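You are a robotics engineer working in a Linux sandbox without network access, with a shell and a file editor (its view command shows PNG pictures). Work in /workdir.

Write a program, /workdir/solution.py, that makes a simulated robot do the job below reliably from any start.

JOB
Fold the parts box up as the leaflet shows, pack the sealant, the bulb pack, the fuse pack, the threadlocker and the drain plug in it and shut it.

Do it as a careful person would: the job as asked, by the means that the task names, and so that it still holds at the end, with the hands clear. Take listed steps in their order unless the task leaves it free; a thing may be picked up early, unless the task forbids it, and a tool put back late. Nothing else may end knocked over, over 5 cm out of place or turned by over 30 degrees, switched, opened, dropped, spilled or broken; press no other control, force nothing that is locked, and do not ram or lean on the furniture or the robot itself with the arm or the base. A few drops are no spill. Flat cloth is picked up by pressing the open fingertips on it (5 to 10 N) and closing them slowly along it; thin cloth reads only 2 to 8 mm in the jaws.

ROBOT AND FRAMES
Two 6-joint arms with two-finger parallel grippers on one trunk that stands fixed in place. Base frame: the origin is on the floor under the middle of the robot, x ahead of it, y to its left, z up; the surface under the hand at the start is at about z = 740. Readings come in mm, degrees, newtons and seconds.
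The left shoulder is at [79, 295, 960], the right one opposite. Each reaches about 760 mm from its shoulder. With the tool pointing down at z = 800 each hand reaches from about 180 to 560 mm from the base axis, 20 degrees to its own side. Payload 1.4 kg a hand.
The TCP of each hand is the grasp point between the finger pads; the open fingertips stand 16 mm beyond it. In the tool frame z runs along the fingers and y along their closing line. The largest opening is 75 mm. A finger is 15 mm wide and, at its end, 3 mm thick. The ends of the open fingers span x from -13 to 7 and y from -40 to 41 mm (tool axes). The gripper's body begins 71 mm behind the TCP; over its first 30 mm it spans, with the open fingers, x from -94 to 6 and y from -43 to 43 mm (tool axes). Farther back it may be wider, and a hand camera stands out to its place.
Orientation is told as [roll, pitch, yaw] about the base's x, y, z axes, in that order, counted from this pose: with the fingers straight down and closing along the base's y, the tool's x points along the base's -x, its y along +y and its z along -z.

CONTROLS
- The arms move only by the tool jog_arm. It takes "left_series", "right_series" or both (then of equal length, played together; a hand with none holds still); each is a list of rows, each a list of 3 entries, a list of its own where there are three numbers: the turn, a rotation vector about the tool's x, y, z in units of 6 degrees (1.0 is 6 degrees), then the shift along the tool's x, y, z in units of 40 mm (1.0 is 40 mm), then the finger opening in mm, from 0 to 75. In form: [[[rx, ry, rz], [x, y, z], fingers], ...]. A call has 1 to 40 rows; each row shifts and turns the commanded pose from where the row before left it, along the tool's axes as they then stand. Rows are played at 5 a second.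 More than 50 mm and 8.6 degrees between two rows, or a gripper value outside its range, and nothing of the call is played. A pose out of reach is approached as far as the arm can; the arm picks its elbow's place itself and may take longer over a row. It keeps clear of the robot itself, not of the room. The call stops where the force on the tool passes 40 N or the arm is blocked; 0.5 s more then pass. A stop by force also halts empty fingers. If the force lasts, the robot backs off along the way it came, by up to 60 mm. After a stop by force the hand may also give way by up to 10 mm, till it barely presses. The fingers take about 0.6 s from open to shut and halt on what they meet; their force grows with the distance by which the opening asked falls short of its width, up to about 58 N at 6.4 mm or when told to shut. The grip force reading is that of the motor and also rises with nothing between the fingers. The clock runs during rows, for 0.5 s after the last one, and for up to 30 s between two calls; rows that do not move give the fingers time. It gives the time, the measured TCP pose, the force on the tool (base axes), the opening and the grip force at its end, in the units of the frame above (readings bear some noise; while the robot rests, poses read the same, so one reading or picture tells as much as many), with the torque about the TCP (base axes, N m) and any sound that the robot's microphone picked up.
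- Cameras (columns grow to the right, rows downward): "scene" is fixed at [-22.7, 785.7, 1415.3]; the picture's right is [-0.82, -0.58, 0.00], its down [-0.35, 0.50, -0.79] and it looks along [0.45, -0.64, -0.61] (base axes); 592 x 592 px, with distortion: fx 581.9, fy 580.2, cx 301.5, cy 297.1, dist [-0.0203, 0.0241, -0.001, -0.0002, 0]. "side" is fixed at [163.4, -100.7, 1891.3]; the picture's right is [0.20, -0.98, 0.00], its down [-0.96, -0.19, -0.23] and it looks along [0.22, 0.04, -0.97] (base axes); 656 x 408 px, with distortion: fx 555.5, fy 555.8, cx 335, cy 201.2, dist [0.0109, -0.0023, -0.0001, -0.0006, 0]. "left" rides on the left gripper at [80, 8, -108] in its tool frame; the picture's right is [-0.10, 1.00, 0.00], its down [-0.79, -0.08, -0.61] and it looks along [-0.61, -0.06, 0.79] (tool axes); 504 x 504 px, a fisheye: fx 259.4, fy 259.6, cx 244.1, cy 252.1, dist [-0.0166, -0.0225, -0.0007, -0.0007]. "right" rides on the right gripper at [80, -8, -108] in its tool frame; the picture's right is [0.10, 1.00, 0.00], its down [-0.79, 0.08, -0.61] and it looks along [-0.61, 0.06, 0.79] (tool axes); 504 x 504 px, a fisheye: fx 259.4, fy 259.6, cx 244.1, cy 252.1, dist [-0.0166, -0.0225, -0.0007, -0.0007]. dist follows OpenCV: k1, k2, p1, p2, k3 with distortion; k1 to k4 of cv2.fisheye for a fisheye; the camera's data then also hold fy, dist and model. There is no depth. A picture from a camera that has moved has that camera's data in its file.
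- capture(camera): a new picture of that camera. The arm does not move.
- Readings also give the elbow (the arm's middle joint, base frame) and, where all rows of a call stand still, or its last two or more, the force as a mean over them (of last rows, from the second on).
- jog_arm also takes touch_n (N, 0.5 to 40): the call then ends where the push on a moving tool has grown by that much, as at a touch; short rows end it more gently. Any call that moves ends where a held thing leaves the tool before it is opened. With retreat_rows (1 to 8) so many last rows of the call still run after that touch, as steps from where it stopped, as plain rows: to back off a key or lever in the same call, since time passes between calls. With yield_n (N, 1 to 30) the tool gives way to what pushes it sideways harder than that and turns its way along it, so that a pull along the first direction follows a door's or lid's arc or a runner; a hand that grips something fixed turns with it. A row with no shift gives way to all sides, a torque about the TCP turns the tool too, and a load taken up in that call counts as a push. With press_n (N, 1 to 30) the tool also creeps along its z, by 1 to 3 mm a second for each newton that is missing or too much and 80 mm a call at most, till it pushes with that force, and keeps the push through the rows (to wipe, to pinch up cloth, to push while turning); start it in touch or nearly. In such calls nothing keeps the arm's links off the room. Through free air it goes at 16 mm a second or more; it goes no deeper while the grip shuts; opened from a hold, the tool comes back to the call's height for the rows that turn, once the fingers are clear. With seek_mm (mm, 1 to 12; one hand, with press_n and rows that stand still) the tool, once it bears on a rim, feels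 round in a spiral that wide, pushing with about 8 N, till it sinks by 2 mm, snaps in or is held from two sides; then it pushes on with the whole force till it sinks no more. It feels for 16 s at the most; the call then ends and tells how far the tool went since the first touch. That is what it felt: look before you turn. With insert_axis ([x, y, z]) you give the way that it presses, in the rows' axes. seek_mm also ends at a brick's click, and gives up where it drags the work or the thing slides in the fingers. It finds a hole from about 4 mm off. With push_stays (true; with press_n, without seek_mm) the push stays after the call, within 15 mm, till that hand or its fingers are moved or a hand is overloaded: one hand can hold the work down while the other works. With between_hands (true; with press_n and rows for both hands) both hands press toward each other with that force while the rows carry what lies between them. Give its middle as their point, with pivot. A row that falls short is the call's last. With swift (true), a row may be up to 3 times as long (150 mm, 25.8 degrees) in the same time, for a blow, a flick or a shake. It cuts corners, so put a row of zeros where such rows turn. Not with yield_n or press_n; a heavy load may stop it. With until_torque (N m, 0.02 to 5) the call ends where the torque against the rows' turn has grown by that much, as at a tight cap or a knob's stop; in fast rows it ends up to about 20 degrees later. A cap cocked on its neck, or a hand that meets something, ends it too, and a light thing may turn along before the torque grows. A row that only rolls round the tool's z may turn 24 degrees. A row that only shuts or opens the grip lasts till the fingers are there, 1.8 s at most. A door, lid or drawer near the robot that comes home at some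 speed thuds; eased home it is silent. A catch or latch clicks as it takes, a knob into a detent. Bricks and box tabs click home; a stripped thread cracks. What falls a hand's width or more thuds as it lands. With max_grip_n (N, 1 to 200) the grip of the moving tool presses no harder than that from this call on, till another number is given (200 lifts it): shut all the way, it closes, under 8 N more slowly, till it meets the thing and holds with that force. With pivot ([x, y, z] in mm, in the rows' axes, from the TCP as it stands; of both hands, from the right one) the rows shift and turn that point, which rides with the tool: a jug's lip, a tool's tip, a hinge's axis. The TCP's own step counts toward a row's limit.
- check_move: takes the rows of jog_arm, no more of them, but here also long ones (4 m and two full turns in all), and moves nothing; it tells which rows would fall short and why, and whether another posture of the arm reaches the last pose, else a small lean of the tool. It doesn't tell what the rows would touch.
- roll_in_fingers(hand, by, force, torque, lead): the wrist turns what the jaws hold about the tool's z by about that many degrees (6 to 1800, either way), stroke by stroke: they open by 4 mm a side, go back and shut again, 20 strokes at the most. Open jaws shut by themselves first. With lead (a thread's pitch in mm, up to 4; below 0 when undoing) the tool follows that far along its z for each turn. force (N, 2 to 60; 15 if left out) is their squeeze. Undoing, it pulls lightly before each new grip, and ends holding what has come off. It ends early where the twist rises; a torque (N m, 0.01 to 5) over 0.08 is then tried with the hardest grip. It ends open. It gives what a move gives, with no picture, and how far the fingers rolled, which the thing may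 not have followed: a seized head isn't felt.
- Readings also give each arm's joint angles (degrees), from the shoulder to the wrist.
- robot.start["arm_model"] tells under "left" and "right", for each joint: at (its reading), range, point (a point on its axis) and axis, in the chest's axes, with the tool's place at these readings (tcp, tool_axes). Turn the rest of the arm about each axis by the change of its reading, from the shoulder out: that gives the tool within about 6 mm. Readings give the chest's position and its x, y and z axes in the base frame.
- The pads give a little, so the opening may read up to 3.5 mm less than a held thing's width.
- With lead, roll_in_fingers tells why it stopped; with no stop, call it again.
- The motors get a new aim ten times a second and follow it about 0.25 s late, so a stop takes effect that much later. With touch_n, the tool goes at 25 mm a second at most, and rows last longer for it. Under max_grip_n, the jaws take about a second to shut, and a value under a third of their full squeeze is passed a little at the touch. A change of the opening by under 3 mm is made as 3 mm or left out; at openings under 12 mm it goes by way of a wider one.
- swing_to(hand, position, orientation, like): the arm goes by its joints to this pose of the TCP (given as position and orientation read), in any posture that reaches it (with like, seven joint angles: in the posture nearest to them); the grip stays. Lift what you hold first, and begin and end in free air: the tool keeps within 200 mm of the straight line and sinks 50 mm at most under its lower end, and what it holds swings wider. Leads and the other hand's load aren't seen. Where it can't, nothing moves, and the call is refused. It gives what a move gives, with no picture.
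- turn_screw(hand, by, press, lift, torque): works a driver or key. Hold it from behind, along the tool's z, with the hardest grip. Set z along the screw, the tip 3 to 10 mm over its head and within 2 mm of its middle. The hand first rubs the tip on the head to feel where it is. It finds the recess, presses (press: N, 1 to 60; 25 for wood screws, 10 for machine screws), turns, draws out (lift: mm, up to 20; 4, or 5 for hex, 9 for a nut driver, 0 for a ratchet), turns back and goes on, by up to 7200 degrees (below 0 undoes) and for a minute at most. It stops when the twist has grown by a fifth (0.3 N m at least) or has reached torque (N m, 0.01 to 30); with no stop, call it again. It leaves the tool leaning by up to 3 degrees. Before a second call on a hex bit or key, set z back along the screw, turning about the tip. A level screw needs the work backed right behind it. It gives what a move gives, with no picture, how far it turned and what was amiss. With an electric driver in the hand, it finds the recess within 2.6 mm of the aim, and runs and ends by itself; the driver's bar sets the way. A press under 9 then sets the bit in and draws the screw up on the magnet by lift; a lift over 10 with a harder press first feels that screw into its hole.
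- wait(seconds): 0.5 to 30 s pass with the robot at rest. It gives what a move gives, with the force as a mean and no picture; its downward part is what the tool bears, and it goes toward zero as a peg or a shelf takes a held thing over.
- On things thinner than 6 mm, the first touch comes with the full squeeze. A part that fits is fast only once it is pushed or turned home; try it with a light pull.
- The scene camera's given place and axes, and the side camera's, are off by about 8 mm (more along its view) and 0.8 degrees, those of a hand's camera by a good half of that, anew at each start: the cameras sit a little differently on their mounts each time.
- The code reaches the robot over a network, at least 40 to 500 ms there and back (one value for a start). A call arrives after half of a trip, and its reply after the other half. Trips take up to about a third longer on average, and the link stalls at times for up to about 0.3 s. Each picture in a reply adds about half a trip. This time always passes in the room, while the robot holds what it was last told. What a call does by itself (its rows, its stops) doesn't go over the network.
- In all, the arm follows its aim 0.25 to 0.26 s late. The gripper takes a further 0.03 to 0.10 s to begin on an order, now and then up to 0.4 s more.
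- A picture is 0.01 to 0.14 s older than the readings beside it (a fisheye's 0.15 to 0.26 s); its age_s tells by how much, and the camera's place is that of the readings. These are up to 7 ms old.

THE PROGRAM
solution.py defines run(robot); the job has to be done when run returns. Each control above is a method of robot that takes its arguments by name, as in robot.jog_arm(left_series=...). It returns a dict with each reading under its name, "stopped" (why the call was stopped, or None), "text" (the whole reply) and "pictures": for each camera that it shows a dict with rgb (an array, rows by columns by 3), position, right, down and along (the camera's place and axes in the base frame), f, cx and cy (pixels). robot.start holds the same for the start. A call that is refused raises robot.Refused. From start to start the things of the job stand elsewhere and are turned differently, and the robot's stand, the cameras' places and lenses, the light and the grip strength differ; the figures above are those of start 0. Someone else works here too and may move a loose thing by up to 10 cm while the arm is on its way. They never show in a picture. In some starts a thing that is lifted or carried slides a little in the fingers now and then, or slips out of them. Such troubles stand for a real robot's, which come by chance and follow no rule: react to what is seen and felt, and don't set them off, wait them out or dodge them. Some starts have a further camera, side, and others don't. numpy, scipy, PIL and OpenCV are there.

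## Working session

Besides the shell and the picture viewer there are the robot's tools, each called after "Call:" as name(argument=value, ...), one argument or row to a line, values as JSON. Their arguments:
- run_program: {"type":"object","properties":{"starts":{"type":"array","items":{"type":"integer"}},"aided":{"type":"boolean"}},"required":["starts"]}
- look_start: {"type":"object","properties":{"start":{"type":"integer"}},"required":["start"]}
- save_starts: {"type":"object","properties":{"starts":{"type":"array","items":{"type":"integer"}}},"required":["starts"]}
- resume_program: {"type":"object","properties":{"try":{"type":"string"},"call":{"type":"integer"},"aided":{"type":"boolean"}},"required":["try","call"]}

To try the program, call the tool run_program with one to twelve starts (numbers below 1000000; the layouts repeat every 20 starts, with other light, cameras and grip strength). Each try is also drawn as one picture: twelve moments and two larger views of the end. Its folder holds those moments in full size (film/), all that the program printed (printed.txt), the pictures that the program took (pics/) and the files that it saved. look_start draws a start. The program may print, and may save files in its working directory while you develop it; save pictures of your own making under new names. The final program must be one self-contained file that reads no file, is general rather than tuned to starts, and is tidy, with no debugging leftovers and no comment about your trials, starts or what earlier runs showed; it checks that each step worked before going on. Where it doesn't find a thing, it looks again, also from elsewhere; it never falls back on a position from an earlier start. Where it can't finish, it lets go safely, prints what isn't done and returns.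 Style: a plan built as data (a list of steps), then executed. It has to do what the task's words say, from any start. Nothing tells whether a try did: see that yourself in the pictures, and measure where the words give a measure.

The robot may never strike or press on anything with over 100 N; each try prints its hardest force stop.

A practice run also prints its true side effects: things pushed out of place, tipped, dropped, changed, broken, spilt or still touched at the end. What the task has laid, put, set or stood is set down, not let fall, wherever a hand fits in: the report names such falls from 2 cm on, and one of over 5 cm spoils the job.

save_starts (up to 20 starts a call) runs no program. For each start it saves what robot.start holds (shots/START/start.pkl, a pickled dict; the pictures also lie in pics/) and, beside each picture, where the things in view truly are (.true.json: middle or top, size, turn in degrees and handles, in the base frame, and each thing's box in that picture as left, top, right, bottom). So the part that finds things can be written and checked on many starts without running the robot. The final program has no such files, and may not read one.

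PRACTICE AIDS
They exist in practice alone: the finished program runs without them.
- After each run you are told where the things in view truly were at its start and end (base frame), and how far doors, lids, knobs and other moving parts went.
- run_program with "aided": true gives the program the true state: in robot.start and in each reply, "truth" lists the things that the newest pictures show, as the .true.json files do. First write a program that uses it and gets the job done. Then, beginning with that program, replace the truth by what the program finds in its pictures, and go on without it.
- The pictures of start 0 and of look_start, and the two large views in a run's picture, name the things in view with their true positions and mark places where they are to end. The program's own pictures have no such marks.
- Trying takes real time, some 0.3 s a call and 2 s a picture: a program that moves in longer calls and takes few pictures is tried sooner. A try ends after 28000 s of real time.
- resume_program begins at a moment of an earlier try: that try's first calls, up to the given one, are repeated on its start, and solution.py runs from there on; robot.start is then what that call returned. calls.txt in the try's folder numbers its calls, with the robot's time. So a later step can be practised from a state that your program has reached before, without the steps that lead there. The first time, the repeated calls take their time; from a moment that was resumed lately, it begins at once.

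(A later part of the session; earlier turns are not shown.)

```bash
cd /workdir/dev && python - <<'E'
from ed import *
sub('p6','angle=45, press=30, inward=0.13)','angle=45, press=27, inward=0.14)')
sub('p6','self.bench.move(arm, rolled(0, tight, force=press, command=0), still=4, max_grip_n=25)','self.bench.move(arm, rolled(0, tight, force=press, command=0), still=4, max_grip_n=17)')
sub('p8','along=10, yaw=-90, angle=42, inward=0.22','along=10, yaw=-90, angle=42, inward=0.25')
sub('p8','along=-60, yaw=90, angle=42, inward=0.22','along=-60, yaw=90, angle=42, inward=0.27')
cut('p5','    def look_down_on_box','    def approach','''    def over_box(self, arm):
        """The poses from which the hand can look down on the box, the clearest first."""
        def tightness(pose):
            q, margin = arm.reach(pose)
            return -min(0, margin - 2, *self.room(arm, q, 14))

        x, y = np.clip(self.box.pose[:2, 3] * (1, arm.side), (330, -40), (410, 150))
        top = placed(self.box.frames(), RIM_PANEL, RIM_POINT)[:, 2].max() - TABLE
        best, *others = sorted((looking(arm, x + ahead, y + aside, max(height, top + 40), *lean)
                                for ahead, aside, height, *lean in OVER_BOX), key=tightness)
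        return [best] + [pose for pose in others if tightness(pose) < 8]

    def measure(self, arm, states=(), from_here=True):
        """Looks at the box from where the hand is, and from above if that is not clear."""
        if from_here and self.sees_box(view_of(self.shoot(arm)), states):
            return
        views, known = [], self.box.pose
        for pose in self.over_box(arm):
            self.travel(arm, Way(pose, 14), still=2)
            views.append(view_of(self.shoot(arm)))
            if self.sees_box(views[-1], states):
                return
        self.box.pose = search_box(self.box, views[:2], range(-40, 41, 3)).pose
        if not any(self.sees_box(view, states) for view in views):
            self.box.pose = known
            raise Trouble("the box does not look as it should")

''')
sub('p8','''            return isinstance(step, Fold) and self.has_kept(step, [True])
        return isinstance(step, Chore) or self.has_kept(step, [False, True])''','''            return isinstance(step, Fold) and self.has_kept(step, [False])
        return isinstance(step, Chore) or self.has_kept(step, [True, False])''')
sub('p8','''            for from_above in looks:
                if from_above:
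                    self.bench.look_down_on_box(arm)
                self.bench.measure(arm, step.states)''','''            for from_here in looks:
                self.bench.measure(arm, step.states, from_here)''')
sub('p8','each look is taken from above or from where the hand is','each look is taken from where the hand is or from above')
E
grep -n "look_down_on_box" ../src/*.py *.py; cat ../src/p7_pack.py
```

```text
# ---------------------------------------------------------------- moving the things

# Each thing's place on the box's floor: x, y and the way its length points.
SLOTS = {"sealant": (-13, 54, 0), "bulb pack": (6, -21, 90), "fuse pack": (-49, -20, 0),
         "threadlocker": (55, 5, 90), "drain plug": (-46, 19, 90)}
WORK_ROOM = corners_of((-190, -310, 0), (190, 430, 0))  # what the hands need round the box, in its frame
PAD = vec(-1, 0, 8)
USUAL_PITCH = 18
Carry = namedtuple("Carry", "arm pitch roll pick place")


class Packer:
    """Picks the things up and sets them down, out of the way or in the box."""

    def __init__(self, bench, station):
        self.bench, self.box, self.things, self.station = bench, bench.box, bench.things, station

    def slot(self, name):
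        x, y, yaw = SLOTS[name]
        return self.box.tool_pose(frame(rz(yaw), (x, y, CARD)))

    def in_box(self, pose):
        return self.box.locked and (abs(apply(inverse(self.box.pose), pose[:3, 3])[:2]) < (99, 78)).all()

    def above(self, pose):
        """How high a thing is lifted from there."""
        return 76 if self.in_box(pose) else 34

    def over(self, arm, hand, pose):
        """The hand's pose for a last look at a thing before it goes down to it."""
        return shifted(hand, max(self.above(pose) + 15, TABLE + 125 - (hand @ arm.camera)[2, 3]) * Z)

    def opening(self, name, pose):
        return KINDS[name].width + (9 if self.in_box(pose) else 24)

    # ---- choosing how to hold a thing

    def grip(self, arm, name, pose, pitch, roll):
        """The hand's pose on a thing, from the side that leaves it the most room, and how much that is."""
        kind, opening, idle = KINDS[name], self.opening(name, pose), self.bench.hands.other(arm)
        parked = idle.balls_at(idle.joints(looking(idle, *PARKED)), 14)
        c, s = cos_sin(pitch)
        height = 3.5 + 8 * c + 7 * abs(s) + abs(cos_sin(roll)[1]) * opening / 2

        def ease(hand):
            least = min(self.bench.leeway(arm, each, opening) for each in (hand, self.over(arm, hand, pose)))
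            if least < -20:
                return least
            balls = arm.balls_at(arm.reach(hand)[0], opening)
            gap = min(self.box.gap(balls[:HAND_BALL_COUNT]), self.bench.gap_to_things(balls[:HAND_BALL_COUNT], name))
            return min(least, gap + 6, gap_to_balls(balls, parked) - 25)

        yaws = range(0, 360, 180 if kind.length > kind.width else 30)
        return max(((ease(hand), hand) for hand in (pose @ hand_pose(height * Z, yaw, pitch, roll, PAD) for yaw in yaws)),
                   key=lambda grip: grip[0])

    def picks(self, name):
        """All ways to pick a thing up: what each costs, the room it leaves, and the beginning of a carry."""
        picks = []
        for arm in self.bench.arms.values():
            for pitch in range(-30, 55, 6):
                for roll in (0, -8, 8):
                    ease, hand = self.grip(arm, name, self.things[name], pitch, roll)
                    cost = abs(pitch - USUAL_PITCH) / 12 + abs(roll) / 2 + (arm.side * hand[1, 3] < 0)
                    picks.append((cost, ease, Carry(arm, pitch, roll, hand, None)))
        return [pick for pick in picks if pick[1] > 0]

    def best_carry(self, name, picks, goal):
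        """The best of the picks with which the thing can also be set down at the goal, or None."""
        best, chosen = -np.inf, None
        for cost, ease, carry in sorted(picks, key=lambda pick: pick[0]):
            if min(8, ease) - cost > best:
                there, hand = self.grip(carry.arm, name, goal, carry.pitch, carry.roll)
                if there > 0 and min(8, ease, there) - cost > best:
                    best, chosen = min(8, ease, there) - cost, carry._replace(place=hand)
        return chosen

    def gap_to_work(self, name, pose):
        """How far a thing lies from where the blank is, will be slid and will be folded."""
        blank = apply(self.box.pose, RIM_POINT * 1.06)
        hull = cv2.convexHull(np.float32(np.vstack([blank, apply(self.station, WORK_ROOM)])[:, :2]))
        corners = apply(pose, corners_of(*thing_block(name, pose)[:2]))
        return min(-cv2.pointPolygonTest(hull, tuple(corner[:2]), True) for corner in corners)

    def balls_of(self, name, pose):
        low, high, _ = thing_block(name, pose)
        ends = [vec(max(0, high[0] - 11), y, 0) for y in (11 - high[1], high[1] - 11)]
        return carried(np.vstack([beads(end * (-1, 1, 1) + 11 * Z, end + 11 * Z, 5, 11) for end in ends]), pose)

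    def parking_places(self, name):
        """Free places off the work, handy to pick from, the nearest first."""
        here = self.things[name][:3, 3]
        points = [vec(x, y * side, TABLE) for x in range(int(max(290, self.bench.table_edge + 65)), 570, 15)
                  for y in range(340, 506, 15) for side in (1, -1)]
        for point in sorted(points, key=lambda point: norm(point - here)):
            arm = self.bench.arms["left" if point[1] > 0 else "right"]
            for yaw in (0, 25 * arm.side):
                pose = frame(rz(yaw), point)
                balls = self.balls_of(name, pose)
                if (self.gap_to_work(name, pose) > 8 and self.bench.gap_to_things(balls, name) > 26
                        and self.bench.gap_to_fixtures(balls) > 40 and self.grip(arm, name, pose, USUAL_PITCH, 0)[0] > 6):
                    yield pose

    # ---- doing it

    def look_for(self, arm, name):
        """Finds a thing again: from where the hand is, from higher up, and then from all round."""
        bench, here = self.bench, self.things[name][:3, 3]
        near = Grid(here[:2] - 150, here[:2] + 150, 2.5)
        views = [view_of(bench.shoot(arm))]
        if bench.spot(name, views, near):
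            return
        bench.go_to(arm, np.clip(here[0] - 30, 300, 420), np.clip(here[1] * arm.side, 60, 460), 190, 0, 25, 0)
        views.append(view_of(bench.shoot(arm)))
        if not (bench.spot(name, views[1:], near) or bench.spot(name, high_views(bench.tour(SECOND_TOUR)), FAR_TABLE)):
            raise Trouble(f"the {name} is not to be seen")

    def go_over(self, arm, name, hand):
        """Brings the hand over the thing and looks. Gives how the thing lies off the place where it was thought to be."""
        known = self.things[name]
        self.bench.go_to(self.bench.hands.other(arm), *PARKED)
        over = self.over(arm, hand, known)
        self.bench.travel(arm, Way(over, self.opening(name, known) + 12), still=2)
        self.look_for(arm, name)
        yaw = wrapped(heading(self.things[name]) - heading(known), 180) * (KINDS[name].length > KINDS[name].width)
        self.things[name] = frame(rz(yaw) @ known[:3, :3], self.things[name][:3, 3])
        if norm(over - arm.aim) > 1 or norm(self.things[name] - known) > 12 or abs(yaw) > 12:
            return None
        return self.things[name] @ inverse(known) @ hand

    def lower(self, arm, hand, opening=None):
        """Goes down to a pose in steps, or until the hand meets something. Gives how far above the pose it stays."""
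        trim, height = 0, (arm.aim - hand)[2, 3]
        for z in np.linspace(min(60, height - 12), 0, 5):
            trim = self.bench.hands.track(arm, [Way(shifted(hand, z * Z), opening)], within=7, times=2, trim=trim)
            if (arm.pose - arm.aim)[2, 3] > 8 and z < 50:
                break
        return (arm.pose - hand)[2, 3]

    @staticmethod
    def holds(arm, name):
        return -9 < arm.width - KINDS[name].width < 4

    def check_grip(self, arm, name):
        if not self.holds(arm, name):
            raise Trouble(f"the {name} is not rightly in the fingers")

    def carry(self, name, carry, goal):
        """Takes the thing to the goal. Tells whether it did: it may not have been where it was thought to be."""
        bench, arm = self.bench, carry.arm
        pick = self.go_over(arm, name, carry.pick)
        if pick is None:
            return False
        start = self.things[name]
        if self.lower(arm, pick, self.opening(name, start)) > 8:
            raise Trouble(f"the fingers do not get down beside the {name}")
        bench.move(arm, Way(pick, 0, trim=arm.lean), still=4, max_grip_n=10)
        self.check_grip(arm, name)
        slack = frame(None, (inverse(pick) @ arm.pose)[:3, 3] * (1, 0, 1))
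        arm.load = carried(self.balls_of(name, self.things.pop(name)), inverse(pick))
        try:
            bench.move(arm, Way(shifted(pick, self.above(start) * Z)), step=10)
            self.set_down(arm, name, carry.place @ slack, goal)
        except Trouble:
            if len(arm.load) and self.holds(arm, name):
                self.set_down(arm, name, pick @ slack, start)
            raise
        finally:
            where = arm.pose @ inverse(pick @ slack) @ start
            self.things[name] = frame(rz(heading(where)), (*where[:2, 3], TABLE + CARD * self.in_box(where)))
        return True

    def set_down(self, arm, name, hand, goal):
        """Sets down what the hand holds. Over the box it first looks where that lies."""
        bench, known = self.bench, self.box.pose
        bench.travel(arm, Way(shifted(hand, self.above(goal) * Z)), step=25, still=2)
        if self.in_box(goal):
            bench.measure(arm)
            hand = self.box.pose @ inverse(known) @ hand
            bench.travel(arm, Way(shifted(hand, self.above(goal) * Z)), step=25)
        self.check_grip(arm, name)
        if self.lower(arm, shifted(hand, -Z)) > 30:
            raise Trouble(f"the {name} does not go down to its place")
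        self.check_grip(arm, name)
        arm.load = NO_BALLS
        bench.move(arm, Way(arm.aim, self.opening(name, goal), trim=arm.lean), still=2, max_grip_n=200)
        bench.move(arm, Way(shifted(hand, (self.above(goal) + 10) * Z)), step=15, still=2)

    def hooks(self, name, yaws):
        """Ways to put the fingertips behind a thing. A hand that is spun onto its side reaches the farthest."""
        pose, kind = self.things[name], KINDS[name]
        leans = [(pitch, 0) for pitch in (18, 30, 40, 46, 0, -20)] + [(pitch, spin) for pitch in (48, 53, 57) for spin in (80, -80)]
        for yaw, (pitch, spin) in itertools.product(yaws, leans):
            opening = 4 if spin else kind.length / 3
            points = (pose[:3, 3] + rz(yaw) @ vec(far, 0, kind.height - 9) for far in itertools.count(10, 2))
            point = next(point for point in points if gap_to_block(
                beads(point - rz(yaw) @ Y * opening / 2, point + rz(yaw) @ Y * opening / 2, 3, 10), *thing_block(name, pose)) > 0)
            hand = hand_pose(point, yaw, pitch, at=HEEL)
            yield yaw, Way(about(point, hand[:3, 2], spin) @ hand, opening)

    def draw_nearer(self, name):
        """Draws a thing that can't be gripped where it lies over the table."""
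        pose, bench = self.things[name], self.bench
        arm = bench.arms["left" if pose[1, 3] > 0 else "right"]
        handy = vec(420, 380 * arm.side, TABLE)

        def worth(hook, shift):
            poses = (hook.pose, self.over(arm, hook.pose, pose), shifted(hook.pose, shift))
            balls = np.vstack([self.balls_of(name, shifted(pose, shift * share + 8 * Z)) for share in (0.25, 0.5, 0.75, 1)])
            room = min(0, bench.gap_to_things(balls, name) - 10, 3 * bench.gap_to_fixtures(balls) - 30, 6 * self.box.gap(balls) - 20)
            reach = min(6, *(bench.leeway(arm, each, hook.opening) for each in poses))
            return 20 * reach + 3 * room - norm(pose[:3, 3] + shift - handy)

        outward = math.degrees(math.atan2(*(pose[:3, 3] - handy)[1::-1]))
        hook, shift = max(((hook, rz(yaw + aside) @ X * -far) for yaw, hook in self.hooks(name, outward + vec(0, -20, 20, -40, 40))
                           for aside in (0, -15, 15) for far in (50, 100, 150)), key=lambda draw: worth(*draw))
        hand = self.go_over(arm, name, hook.pose)
        if hand is not None:
            bench.move(arm, Way(shifted(hand, 30 * Z), hook.opening), step=15, still=1)
            bench.move(arm, Way(hand), Way(hand, None, -1.5 * Z, HEEL), step=5)
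            bench.move(arm, Way(shifted(hand, shift), None, unit(shift) - Z, HEEL), step=7)
            bench.move(arm, Way(self.over(arm, arm.aim, pose)), step=12, still=2)
            self.things[name] = shifted(self.things[name], shift - 10 * unit(shift))
            self.look_for(arm, name)

    def set_aside(self, name, picks):
        """Brings a thing a step nearer to a handy place."""
        for _, place in zip(range(12 * bool(picks)), self.parking_places(name)):
            if carry := self.best_carry(name, picks, place):
                if self.carry(name, carry, place):
                    self.look_for(carry.arm, name)
                return
        self.draw_nearer(name)

    def in_the_way(self):
        return [name for name, pose in self.things.items() if not self.in_box(pose) and self.gap_to_work(name, pose) < 0]

    def make_room(self):
        """Sets aside what lies in the way of the folding."""
        for _ in range(12):
            options = [(name, self.picks(name)) for name in self.in_the_way()]
            if options:
                self.set_aside(*max(options, key=lambda option: len(option[1])))

    def pack(self, name):
        for _ in range(6):
            picks = self.picks(name)
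            carry = self.best_carry(name, picks, self.slot(name))
            if carry:
                if self.carry(name, carry, self.slot(name)):
                    return self.bench.measure(carry.arm)
            elif not self.in_box(self.things[name]):
                self.set_aside(name, picks)
            else:                                       # it has slipped in where no hand can take it again
                self.look_for(min(self.bench.arms.values(), key=lambda arm: abs(arm.pose[1, 3])), name)
                if self.in_box(self.things[name]):
                    return
        raise Trouble(f"the {name} does not come into the box")
```

```bash
cd /workdir && dev/use.sh dev && cd dev && timeout 500 python dry2.py 2>&1 | tail -8
```

```text
3 solution.py
```

Call:
run_program(
  starts=[7,9,18,8,12,13],
  aided=true,
)

```text
start 7: the program ran to its end; ended at 1390 s after 598 calls; force stops 0; side effects: none; picture: runs/081_start7/film.png
truly, at the start (base frame, mm): parts box middle [304.0, 31.0, 741.0], turned 30.0 degrees; sealant middle [280.0, -279.0, 751.0], turned 176.0 degrees; parts box inside top [303.0, 32.0, 743.0], turned 30.0 degrees; bulb pack middle [453.0, -206.0, 751.0], turned 13.0 degrees; fuse pack middle [643.0, -234.0, 749.0], turned 91.0 degrees; threadlocker middle [225.0, 573.0, 750.0], turned -4.0 degrees; drain plug middle [395.0, 497.0, 751.0], turned 39.0 degrees; parts box right back ear middle [360.0, 189.0, 741.0], turned to 0.0 degrees (shut 90.0, open 0.0); parts box right lid wing middle [297.0, 276.0, 741.0], turned to 0.0 degrees (shut 90.0, open 0.0); parts box back wall middle [250.0, 124.0, 741.0], turned to -0.0 degrees (shut 90.0, open 0.0); parts box lid middle [197.0, 213.0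, 741.0], turned to -0.0 degrees (shut 90.0, open 0.0); parts box right side middle [415.0, 96.0, 741.0], turned to 0.0 degrees (shut 90.0, open 0.0); parts box lid flap middle [148.0, 298.0, 741.0], turned to 0.0 degrees (shut 90.0, open 0.0); leaflet middle [614.0, 165.0, 873.0], turned -84.0 degrees; parts box left back ear middle [139.0, 59.0, 741.0], turned to 0.0 degrees (shut 90.0, open 0.0); parts box left lid wing middle [94.0, 157.0, 741.0], turned to 0.0 degrees (shut 90.0, open 0.0)
truly, at the end (base frame, mm): parts box middle [376.0, -35.0, 741.0], turned -1.0 degrees; sealant middle [364.0, 20.0, 754.0], turned 179.0 degrees; parts box inside top [376.0, -33.0, 743.0], turned -1.0 degrees; bulb pack middle [380.0, -54.0, 754.0], turned 89.0 degrees; fuse pack middle [328.0, -53.0, 752.0], turned 179.0 degrees; threadlocker middle [429.0, -48.0, 753.0], turned -91.0 degrees; drain plug middle [329.0, -15.0, 754.0], turned -112.0 degrees; parts box wall top middle [375.0, -113.0, 795.0], turned to 87.2 degrees (shut 90.0, open 0.0); parts box front wall middle [375.0, -117.0, 768.0], turned to 89.5 degrees (shut 90.0, open 0.0); parts box left front ear middle [303.0, -112.0, 768.0], turned to 89.6 degrees (shut 90.0, open 0.0); parts box inner wall middle [375.0, -109.0, 769.0], turned to 92.0 degrees (shut 90.0, open 0.0); parts box lid flap middle [375.0, -105.0, 773.0], turned to 87.6 degrees (shut 90.0, open 0.0); parts box right front ear middle [447.0, -114.0, 768.0], turned to 89.6 degrees (shut 90.0, open 0.0); parts box back wall middle [377.0, 48.0, 768.0], turned to 87.6 degrees (shut 90.0, open 0.0); parts box left back ear middle [305.0, 45.0, 768.0], turned to 89.5 degrees (shut 90.0, open 0.0); parts box lid middle [376.0, -28.0, 795.0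], turned to 92.1 degrees (shut 90.0, open 0.0)
truly, parts that move: parts box right back ear turns from 90 (shut) to 0 (open) degrees: 0 at the start, -72.6 to 155.3 on the way, 89.2 at the end; parts box right lid wing turns from 90 (shut) to 0 (open) degrees: 0 at the start, 0 to 172 on the way, 97.7 at the end; parts box back wall turns from 90 (shut) to 0 (open) degrees: -0 at the start, -0.9 to 87.6 on the way, 87.6 at the end; parts box lid turns from 90 (shut) to 0 (open) degrees: -0 at the start, -0.4 to 92.1 on the way, 92.1 at the end; parts box right side turns from 90 (shut) to 0 (open) degrees: 0 at the start, 0 to 159.1 on the way, 90.7 at the end; parts box lid flap turns from 90 (shut) to 0 (open) degrees: 0 at the start, 0 to 114.3 on the way, 87.6 at the end; parts box left back ear turns from 90 (shut) to 0 (open) degrees: 0 at the start, -73.3 to 155.1 on the way, 89.5 at the end; parts box left lid wing turns from 90 (shut) to 0 (open) degrees: 0 at the start, 0 to 172 on the way, 96.2 at the end
fails [] left [] t 1390

start 9: the program ran to its end; ended at 1245 s after 586 calls; force stops 0; side effects: none; picture: runs/081_start9/film.png
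truly, at the start (base frame, mm): parts box middle [296.0, -104.0, 741.0], turned -15.0 degrees; sealant middle [316.0, -409.0, 751.0], turned 34.0 degrees; parts box inside top [296.0, -102.0, 743.0], turned -15.0 degrees; bulb pack middle [434.0, -324.0, 751.0], turned -21.0 degrees; fuse pack middle [449.0, -467.0, 749.0], turned 113.0 degrees; threadlocker middle [215.0, 317.0, 750.0], turned 70.0 degrees; drain plug middle [527.0, 417.0, 751.0], turned 157.0 degrees; parts box back wall middle [323.0, 1.0, 741.0], turned to -0.0 degrees (shut 90.0, open 0.0); parts box left back ear middle [199.0, 33.0, 741.0], turned to 0.0 degrees (shut 90.0, open 0.0); parts box left lid wing middle [236.0, 134.0, 741.0], turned to 0.0 degrees (shut 90.0, open 0.0); parts box lid middle [349.0, 101.0, 741.0], turned to 0.0 degrees (shut 90.0, open 0.0); parts box lid flap middle [373.0, 196.0, 741.0], turned to 0.0 degrees (shut 90.0, open 0.0); parts box left side middle [172.0, -72.0, 741.0], turned to 0.0 degrees (shut 90.0, open 0.0); parts box right lid wing middle [463.0, 75.0, 741.0], turned to 0.0 degrees (shut 90.0, open 0.0); parts box right back ear middle [447.0, -32.0, 741.0], turned to 0.0 degrees (shut 90.0, open 0.0); parts box right side middle [420.0, -136.0, 741.0], turned to 0.0 degrees (shut 90.0, open 0.0)
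truly, at the end (base frame, mm): parts box middle [379.0, -32.0, 741.0], turned 0.0 degrees; sealant middle [366.0, 24.0, 754.0], turned 0.0 degrees; parts box inside top [379.0, -30.0, 743.0], turned 0.0 degrees; bulb pack middle [383.0, -51.0, 754.0], turned 90.0 degrees; fuse pack middle [328.0, -50.0, 752.0], turned 180.0 degrees; threadlocker middle [431.0, -45.0, 753.0], turned -91.0 degrees; drain plug middle [333.0, -14.0, 754.0], turned 59.0 degrees; parts box wall top middle [378.0, -110.0, 795.0], turned to 87.2 degrees (shut 90.0, open 0.0); parts box left front ear middle [306.0, -110.0, 768.0], turned to 89.6 degrees (shut 90.0, open 0.0); parts box front wall middle [378.0, -114.0, 768.0], turned to 89.5 degrees (shut 90.0, open 0.0); parts box inner wall middle [378.0, -106.0, 769.0], turned to 92.0 degrees (shut 90.0, open 0.0); parts box lid flap middle [378.0, -102.0, 773.0], turned to 87.4 degrees (shut 90.0, open 0.0); parts box right front ear middle [450.0, -111.0, 768.0], turned to 89.6 degrees (shut 90.0, open 0.0); parts box left back ear middle [307.0, 47.0, 768.0], turned to 89.5 degrees (shut 90.0, open 0.0); parts box back wall middle [379.0, 51.0, 768.0], turned to 87.6 degrees (shut 90.0, open 0.0); parts box lid middle [379.0, -25.0, 795.0], turned to 92.3 degrees (shut 90.0, open 0.0)
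truly, parts that move: parts box back wall turns from 90 (shut) to 0 (open) degrees: -0 at the start, -1.4 to 87.6 on the way, 87.6 at the end; parts box left back ear turns from 90 (shut) to 0 (open) degrees: 0 at the start, -72.6 to 155.2 on the way, 89.5 at the end; parts box left lid wing turns from 90 (shut) to 0 (open) degrees: 0 at the start, 0 to 172 on the way, 95.1 at the end; parts box lid turns from 90 (shut) to 0 (open) degrees: 0 at the start, -0.4 to 92.3 on the way, 92.3 at the end; parts box lid flap turns from 90 (shut) to 0 (open) degrees: 0 at the start, 0 to 115 on the way, 87.4 at the end; parts box left side turns from 90 (shut) to 0 (open) degrees: 0 at the start, 0 to 159.1 on the way, 90 at the end; parts box right lid wing turns from 90 (shut) to 0 (open) degrees: 0 at the start, 0 to 172 on the way, 97 at the end; parts box right back ear turns from 90 (shut) to 0 (open) degrees: 0 at the start, -73.6 to 155.1 on the way, 88.6 at the end
fails [] left [] t 1244

start 18: the program ran to its end; ended at 1006 s after 445 calls; force stops 0; side effects: none; picture: runs/081_start18/film.png
truly, at the start (base frame, mm): parts box middle [433.0, 39.0, 741.0], turned -176.0 degrees; sealant middle [579.0, -342.0, 751.0], turned 100.0 degrees; parts box inside top [433.0, 37.0, 743.0], turned -176.0 degrees; bulb pack middle [504.0, -471.0, 751.0], turned 134.0 degrees; fuse pack middle [667.0, -386.0, 749.0], turned 82.0 degrees; threadlocker middle [654.0, 346.0, 750.0], turned -84.0 degrees; drain plug middle [594.0, 447.0, 751.0], turned -119.0 degrees; parts box inner wall middle [422.0, 206.0, 741.0], turned to -0.0 degrees (shut 90.0, open 0.0); parts box lid flap middle [452.0, -271.0, 741.0], turned to 0.0 degrees (shut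 90.0, open 0.0); parts box wall top middle [424.0, 176.0, 741.0], turned to -0.0 degrees (shut 90.0, open 0.0); parts box right lid wing middle [329.0, -183.0, 741.0], turned to 0.0 degrees (shut 90.0, open 0.0); parts box front wall middle [426.0, 147.0, 741.0], turned to -0.0 degrees (shut 90.0, open 0.0); parts box right front ear middle [298.0, 138.0, 741.0], turned to -0.0 degrees (shut 90.0, open 0.0); parts box lid middle [446.0, -172.0, 741.0], turned to 0.0 degrees (shut 90.0, open 0.0)
truly, at the end (base frame, mm): parts box middle [397.0, 38.0, 742.0], turned 179.0 degrees; sealant middle [386.0, -429.0, 751.0], turned -2.0 degrees; parts box inside top [397.0, 37.0, 743.0], turned 179.0 degrees; bulb pack middle [504.0, -471.0, 751.0], turned 134.0 degrees; fuse pack middle [667.0, -386.0, 749.0], turned 82.0 degrees; threadlocker middle [654.0, 346.0, 750.0], turned -84.0 degrees; drain plug middle [594.0, 447.0, 751.0], turned -119.0 degrees; parts box lid flap middle [394.0, -270.0, 749.0], turned to 19.5 degrees (shut 90.0, open 0.0); parts box inner wall middle [399.0, 204.0, 752.0], turned to 21.6 degrees (shut 90.0, open 0.0); parts box right lid wing middle [278.0, -175.0, 748.0], turned to 17.8 degrees (shut 90.0, open 0.0); parts box right front ear middle [281.0, 141.0, 769.0], turned to -38.2 degrees (shut 90.0, open 0.0); parts box lid middle [395.0, -173.0, 741.0], turned to 0.0 degrees (shut 90.0, open 0.0); parts box wall top middle [399.0, 176.0, 742.0], turned to 2.3 degrees (shut 90.0, open 0.0); parts box front wall middle [398.0, 147.0, 742.0], turned to -0.0 degrees (shut 90.0, open 0.0); parts box left lid wing middle [511.0, -178.0, 748.0], turned to 18.9 degrees (shut 90.0, open 0.0); parts box left front ear middle [516.0, 138.0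, 769.0], turned to -38.7 degrees (shut 90.0, open 0.0)
truly, parts that move: parts box inner wall turns from 90 (shut) to 0 (open) degrees: -0 at the start, -0 to 51.3 on the way, 21.6 at the end; parts box lid flap turns from 90 (shut) to 0 (open) degrees: 0 at the start, 0 to 46 on the way, 19.5 at the end; parts box wall top turns from 90 (shut) to 0 (open) degrees: -0 at the start, -0.1 to 3.9 on the way, 2.3 at the end; parts box right lid wing turns from 90 (shut) to 0 (open) degrees: 0 at the start, 0 to 43.5 on the way, 17.8 at the end; parts box front wall turns from 90 (shut) to 0 (open) degrees: -0 at the start, -0.1 to 0.6 on the way, -0 at the end; parts box right front ear turns from 90 (shut) to 0 (open) degrees: -0 at the start, -67.8 to -0 on the way, -38.2 at the end; parts box lid turns from 90 (shut) to 0 (open) degrees: 0 at the start, 0 to 0.1 on the way, 0 at the end; parts box right side turns from 90 (shut) to 0 (open) degrees: 0 at the start, 0 to 158.9 on the way, 94.9 at the end
fails [9, 10, 10, 10, 10, 10] left turn in the far back ear t 1006

start 8: the program ran to its end; ended at 1224 s after 533 calls; force stops 0; side effects: none; picture: runs/081_start8/film.png
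truly, at the start (base frame, mm): parts box middle [298.0, -172.0, 741.0], turned 1.0 degrees; sealant middle [592.0, -437.0, 751.0], turned -132.0 degrees; parts box inside top [298.0, -170.0, 743.0], turned 1.0 degrees; bulb pack middle [399.0, -439.0, 751.0], turned -45.0 degrees; fuse pack middle [224.0, -457.0, 749.0], turned -90.0 degrees; threadlocker middle [265.0, 352.0, 750.0], turned 1.0 degrees; drain plug middle [384.0, 218.0, 751.0], turned -134.0 degrees; parts box inner wall middle [301.0, -339.0, 741.0], turned to -0.0 degrees (shut 90.0, open 0.0); parts box wall top middle [301.0, -310.0, 741.0], turned to -0.0 degrees (shut 90.0, open 0.0); parts box front wall middle [300.0, -280.0, 741.0], turned to -0.0 degrees (shut 90.0, open 0.0); parts box right front ear middle [428.0, -277.0, 741.0], turned to -0.0 degrees (shut 90.0, open 0.0); parts box left front ear middle [172.0, -282.0, 741.0], turned to -0.0 degrees (shut 90.0, open 0.0); parts box right side middle [426.0, -169.0, 741.0], turned to 0.0 degrees (shut 90.0, open 0.0); parts box lid flap middle [291.0, 138.0, 741.0], turned to 0.0 degrees (shut 90.0, open 0.0); parts box left side middle [170.0, -175.0, 741.0], turned to 0.0 degrees (shut 90.0, open 0.0); parts box back wall middle [295.0, -64.0, 741.0], turned to -0.0 degrees (shut 90.0, open 0.0)
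truly, at the end (base frame, mm): parts box middle [374.0, -24.0, 741.0], turned 1.0 degrees; sealant middle [358.0, 29.0, 754.0], turned -178.0 degrees; parts box inside top [374.0, -22.0, 743.0], turned 1.0 degrees; bulb pack middle [382.0, -44.0, 754.0], turned 91.0 degrees; fuse pack middle [321.0, -46.0, 752.0], turned 2.0 degrees; threadlocker middle [428.0, -36.0, 753.0], turned -90.0 degrees; drain plug middle [329.0, -8.0, 754.0], turned 136.0 degrees; parts box wall top middle [375.0, -103.0, 795.0], turned to 88.6 degrees (shut 90.0, open 0.0); parts box left front ear middle [303.0, -104.0, 768.0], turned to 89.6 degrees (shut 90.0, open 0.0); parts box front wall middle [375.0, -106.0, 768.0], turned to 89.5 degrees (shut 90.0, open 0.0); parts box inner wall middle [375.0, -99.0, 769.0], turned to 90.6 degrees (shut 90.0, open 0.0); parts box lid flap middle [375.0, -94.0, 766.0], turned to 85.1 degrees (shut 90.0, open 0.0); parts box right front ear middle [447.0, -101.0, 768.0], turned to 89.6 degrees (shut 90.0, open 0.0); parts box back wall middle [372.0, 58.0, 768.0], turned to 87.8 degrees (shut 90.0, open 0.0); parts box left back ear middle [300.0, 53.0, 768.0], turned to 89.5 degrees (shut 90.0, open 0.0); parts box right back ear middle [445.0, 55.0, 768.0], turned to 89.5 degrees (shut 90.0, open 0.0)
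truly, parts that move: parts box inner wall turns from 90 (shut) to 0 (open) degrees: -0 at the start, -0 to 110 on the way, 90.6 at the end; parts box wall top turns from 90 (shut) to 0 (open) degrees: -0 at the start, -0 to 97.8 on the way, 88.6 at the end; parts box front wall turns from 90 (shut) to 0 (open) degrees: -0 at the start, -0.1 to 90.5 on the way, 89.5 at the end; parts box right front ear turns from 90 (shut) to 0 (open) degrees: -0 at the start, -69.7 to 150.6 on the way, 89.6 at the end; parts box left front ear turns from 90 (shut) to 0 (open) degrees: -0 at the start, -67.8 to 151.7 on the way, 89.6 at the end; parts box right side turns from 90 (shut) to 0 (open) degrees: 0 at the start, 0 to 159.1 on the way, 90 at the end; parts box lid flap turns from 90 (shut) to 0 (open) degrees: 0 at the start, 0 to 111.2 on the way, 85.1 at the end; parts box left side turns from 90 (shut) to 0 (open) degrees: 0 at the start, 0 to 159 on the way, 90.1 at the end
fails [] left [] t 1224

start 12: the program ran to its end; ended at 1413 s after 594 calls; force stops 0; side effects: none; picture: runs/081_start12/film.png
truly, at the start (base frame, mm): parts box middle [288.0, -94.0, 741.0], turned -5.0 degrees; sealant middle [474.0, -387.0, 751.0], turned -168.0 degrees; parts box inside top [288.0, -92.0, 743.0], turned -5.0 degrees; bulb pack middle [358.0, -357.0, 751.0], turned -22.0 degrees; fuse pack middle [344.0, -517.0, 749.0], turned -180.0 degrees; threadlocker middle [337.0, 346.0, 750.0], turned 19.0 degrees; drain plug middle [467.0, 276.0, 751.0], turned -38.0 degrees; parts box lid flap middle [314.0, 215.0, 741.0], turned to 0.0 degrees (shut 90.0, open 0.0); parts box inner wall middle [274.0, -261.0, 741.0], turned to -0.0 degrees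 (shut 90.0, open 0.0); parts box wall top middle [276.0, -232.0, 741.0], turned to -0.0 degrees (shut 90.0, open 0.0); parts box front wall middle [279.0, -202.0, 741.0], turned to -0.0 degrees (shut 90.0, open 0.0); parts box right front ear middle [406.0, -212.0, 741.0], turned to -0.0 degrees (shut 90.0, open 0.0); parts box left front ear middle [151.0, -190.0, 741.0], turned to -0.0 degrees (shut 90.0, open 0.0); parts box right side middle [415.0, -105.0, 741.0], turned to 0.0 degrees (shut 90.0, open 0.0); parts box lid middle [305.0, 117.0, 741.0], turned to 0.0 degrees (shut 90.0, open 0.0); parts box left lid wing middle [189.0, 130.0, 741.0], turned to 0.0 degrees (shut 90.0, open 0.0)
truly, at the end (base frame, mm): parts box middle [366.0, -34.0, 741.0], turned 0.0 degrees; parts box inside top [366.0, -32.0, 743.0], turned 0.0 degrees; bulb pack middle [370.0, -54.0, 754.0], turned 89.0 degrees; fuse pack middle [318.0, -52.0, 752.0], turned 180.0 degrees; threadlocker middle [419.0, -44.0, 753.0], turned -91.0 degrees; drain plug middle [321.0, -15.0, 754.0], turned 170.0 degrees; parts box wall top middle [366.0, -113.0, 795.0], turned to 86.7 degrees (shut 90.0, open 0.0); parts box front wall middle [366.0, -116.0, 768.0], turned to 89.5 degrees (shut 90.0, open 0.0); parts box inner wall middle [366.0, -109.0, 769.0], turned to 92.7 degrees (shut 90.0, open 0.0); parts box lid flap middle [366.0, -104.0, 773.0], turned to 87.5 degrees (shut 90.0, open 0.0); parts box right front ear middle [438.0, -113.0, 768.0], turned to 89.6 degrees (shut 90.0, open 0.0); parts box back wall middle [367.0, 49.0, 768.0], turned to 87.6 degrees (shut 90.0, open 0.0); parts box left back ear middle [295.0, 45.0, 768.0], turned to 89.5 degrees (shut 90.0, open 0.0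); parts box lid middle [366.0, -27.0, 795.0], turned to 92.1 degrees (shut 90.0, open 0.0); parts box left lid wing middle [271.0, -30.0, 775.0], turned to 96.0 degrees (shut 90.0, open 0.0); parts box left side middle [265.0, -33.0, 768.0], turned to 90.0 degrees (shut 90.0, open 0.0)
truly, parts that move: parts box lid flap turns from 90 (shut) to 0 (open) degrees: 0 at the start, 0 to 108.3 on the way, 87.5 at the end; parts box inner wall turns from 90 (shut) to 0 (open) degrees: -0 at the start, -0 to 111.9 on the way, 92.7 at the end; parts box wall top turns from 90 (shut) to 0 (open) degrees: -0 at the start, -0.3 to 96.9 on the way, 86.7 at the end; parts box front wall turns from 90 (shut) to 0 (open) degrees: -0 at the start, -0.1 to 90.5 on the way, 89.5 at the end; parts box right front ear turns from 90 (shut) to 0 (open) degrees: -0 at the start, -70.4 to 151.5 on the way, 89.6 at the end; parts box left front ear turns from 90 (shut) to 0 (open) degrees: -0 at the start, -69.8 to 151.2 on the way, 89.6 at the end; parts box right side turns from 90 (shut) to 0 (open) degrees: 0 at the start, 0 to 159.2 on the way, 90.6 at the end; parts box lid turns from 90 (shut) to 0 (open) degrees: 0 at the start, -0.4 to 92.1 on the way, 92.1 at the end
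fails [21] left [] t 1413

start 13: the program ran to its end; ended at 1285 s after 549 calls; force stops 0; side effects: none; picture: runs/081_start13/film.png
truly, at the start (base frame, mm): parts box middle [391.0, -147.0, 741.0], turned 14.0 degrees; sealant middle [238.0, -336.0, 751.0], turned -82.0 degrees; parts box inside top [391.0, -145.0, 743.0], turned 14.0 degrees; bulb pack middle [632.0, -450.0, 751.0], turned -46.0 degrees; fuse pack middle [368.0, -441.0, 749.0], turned 86.0 degrees; threadlocker middle [576.0, 255.0, 750.0], turned -77.0 degrees; drain plug middle [437.0, 315.0, 751.0], turned 55.0 degrees; parts box left front ear middle [294.0, -282.0, 741.0], turned to -0.0 degrees (shut 90.0, open 0.0); parts box front wall middle [418.0, -251.0, 741.0], turned to -0.0 degrees (shut 90.0, open 0.0); parts box wall top middle [425.0, -280.0, 741.0], turned to -0.0 degrees (shut 90.0, open 0.0); parts box inner wall middle [432.0, -309.0, 741.0], turned to -0.0 degrees (shut 90.0, open 0.0); parts box left side middle [267.0, -178.0, 741.0], turned to 0.0 degrees (shut 90.0, open 0.0); parts box right front ear middle [542.0, -219.0, 741.0], turned to -0.0 degrees (shut 90.0, open 0.0); parts box left back ear middle [241.0, -74.0, 741.0], turned to 0.0 degrees (shut 90.0, open 0.0); parts box back wall middle [365.0, -42.0, 741.0], turned to -0.0 degrees (shut 90.0, open 0.0); parts box right side middle [515.0, -115.0, 741.0], turned to 0.0 degrees (shut 90.0, open 0.0)
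truly, at the end (base frame, mm): parts box middle [377.0, -29.0, 741.0], turned -1.0 degrees; sealant middle [366.0, 27.0, 754.0], turned -1.0 degrees; parts box inside top [377.0, -27.0, 743.0], turned -1.0 degrees; bulb pack middle [382.0, -49.0, 754.0], turned 89.0 degrees; fuse pack middle [327.0, -48.0, 752.0], turned 179.0 degrees; threadlocker middle [431.0, -42.0, 753.0], turned -91.0 degrees; drain plug middle [332.0, -10.0, 754.0], turned -92.0 degrees; parts box wall top middle [376.0, -107.0, 795.0], turned to 88.7 degrees (shut 90.0, open 0.0); parts box front wall middle [376.0, -111.0, 768.0], turned to 89.5 degrees (shut 90.0, open 0.0); parts box left front ear middle [304.0, -106.0, 768.0], turned to 89.6 degrees (shut 90.0, open 0.0); parts box inner wall middle [376.0, -103.0, 769.0], turned to 90.6 degrees (shut 90.0, open 0.0); parts box lid flap middle [376.0, -99.0, 772.0], turned to 87.3 degrees (shut 90.0, open 0.0); parts box right front ear middle [448.0, -108.0, 768.0], turned to 89.6 degrees (shut 90.0, open 0.0); parts box left back ear middle [306.0, 51.0, 768.0], turned to 89.5 degrees (shut 90.0, open 0.0); parts box back wall middle [379.0, 54.0, 768.0], turned to 87.6 degrees (shut 90.0, open 0.0); parts box lid middle [377.0, -22.0, 794.0], turned to 92.4 degrees (shut 90.0, open 0.0)
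truly, parts that move: parts box left front ear turns from 90 (shut) to 0 (open) degrees: -0 at the start, -66.3 to 151.3 on the way, 89.6 at the end; parts box front wall turns from 90 (shut) to 0 (open) degrees: -0 at the start, -0.1 to 90.5 on the way, 89.5 at the end; parts box wall top turns from 90 (shut) to 0 (open) degrees: -0 at the start, -0 to 97.7 on the way, 88.7 at the end; parts box inner wall turns from 90 (shut) to 0 (open) degrees: -0 at the start, -0 to 111.7 on the way, 90.6 at the end; parts box left side turns from 90 (shut) to 0 (open) degrees: 0 at the start, 0 to 158.6 on the way, 90 at the end; parts box right front ear turns from 90 (shut) to 0 (open) degrees: -0 at the start, -68.5 to 151 on the way, 89.6 at the end; parts box left back ear turns from 90 (shut) to 0 (open) degrees: 0 at the start, -71 to 155.8 on the way, 89.5 at the end; parts box back wall turns from 90 (shut) to 0 (open) degrees: -0 at the start, -1.1 to 87.6 on the way, 87.6 at the end
fails [] left [] t 1285
```

```bash
cd /workdir/dev && python notable.py 081 24
```

```text
== 081_start12
[15] @283 t758 break the crease of the wall top [374, -40] -
  #293 NO 151/0.83 FW50(50) IW33(31)~12
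[17] @321 t830 press the tabs home [372, -40] 0
   SOUND 325 click, click
[21] @410 t1023 pack the sealant [366, -38] 0
   STOP 422 set_down:1845 stopped in row 6 (right hand): the held thing left the tool; the commanded pose is now the measured one
  ! While trying to pack the sealant: a move was cut short: stopped in row 6 (right hand): the held thing left the tool; the commanded pose is now the measured one.
  FAILED
   IW24(23) FS19(17) FWi19(18) flap20(20) FS96(95) NWi22(19) NS21(18) NS96(95) FBE87(86) NBE87(86) FFE87(86) NFE87(86) FW45(49) IW31(26) FW51(50) IW30(31) FW90(90) IW180(179) FW90(90) IW180(179) NWi98(98) FWi99(99) flap61(62) lid89(89) lid92(92)
== 081_start13
[17] @318 t803 press the tabs home [376, -31] -1
   SOUND 322 click, click
   IW26(24) FS20(18) FWi23(18) flap19(19) FS97(95) NWi19(17) NS20(16) NS95(95) FBE87(87) NBE87(87) FFE87(86) NFE87(86) FW49(51) IW27(26) FW52(51) IW29(30) FW90(90) IW180(179) FW90(90) IW180(179) NWi98(98) FWi100(99) flap61(63) lid87(88) lid91(92)
== 081_start18
[0] @0 t0 look round
  #42 fuse 0.33 MISSED [667, -386, 749]
[9] @236 t549 fold up the near side [394, 39] 0
  FAILED
[10] @291 t686 turn in the far back ear [399, 40] -1
  ! While trying to turn in the far back ear: the right arm does not reach [529. -71. 790.].
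  FAILED
[10] @326 t758 turn in the far back ear [399, 41] 0
  ! While trying to turn in the far back ear: the right arm does not reach [529. -70. 790.].
  FAILED
[10] @360 t826 turn in the far back ear [397, 41] 0
  ! While trying to turn in the far back ear: the right arm does not reach [529. -70. 790.].
  FAILED
[10] @373 t856 turn in the far back ear [398, 41] 0
  ! While trying to turn in the far back ear: the right arm does not reach [529. -70. 790.].
  FAILED
[10] @407 t925 turn in the far back ear [398, 41] 0
  ! While trying to turn in the far back ear: the right arm does not reach [529. -71. 790.].
  FAILED
   IW26(24) FS16(15) FWi21(19) flap19(20) FS96(95) NWi22(18) NS15(10) NS14(12) NFE0(0) NBE0(0) NS14(12) NBE0(0) NS27(24) NS96(95)
== 081_start7
[1] @42 t108 make room and bring the blank near [304, 31] 30
  #86 NO 26/0.24 e [4, -11]
[16] @289 t757 roll the inner wall in [380, -40] 1
  #318 NO 145/0.60 FW90(90) IW180(179)
[17] @320 t810 press the tabs home [378, -36] 1
   SOUND 324 click, click
[26] @529 t1223 lift the lid [374, -40] -1
  #544 NO 87/0.58 e [-5, 5] BW15
   IW24(22) FS19(17) FWi21(19) flap19(19) FS97(95) NWi21(18) NS21(17) NS96(95) FBE83(86) NBE87(86) FFE88(87) NFE86(86) FW44(49) IW34(26) FW50(50) IW38(30) FW90(90) IW180(179) FW90(90) IW180(179) NWi98(98) FWi99(99) flap63(65) lid88(88) lid92(92)
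== 081_start8
[17] @296 t747 press the tabs home [372, -26] 0
   SOUND 300 click, click
   IW25(23) FS19(17) FWi20(18) flap18(18) FS97(95) NWi18(17) NS21(16) NS96(95) FBE86(86) NBE87(87) FFE87(86) NFE88(87) FW41(49) IW37(25) FW51(50) IW29(31) FW90(90) IW180(179) FW90(90) IW180(179) NWi97(97) FWi99(99) flap61(63) lid88(88) lid91(95)
== 081_start9
[17] @321 t748 press the tabs home [375, -39] 1
   SOUND 325 click, click
[27] @534 t1135 fold up the back wall [378, -31] 0
  #540 ok 101/0.76 e [-4, 7] BW39
   IW25(23) FS19(17) FWi22(18) flap19(18) FS96(95) NWi19(18) NS20(16) NS96(95) FBE87(86) NBE87(87) FFE88(87) NFE87(87) FW42(49) IW36(25) FW51(50) IW29(30) FW90(90) IW180(179) FW90(90) IW180(179) NWi97(97) FWi98(98) flap60(62) lid88(88) lid91(92)
```

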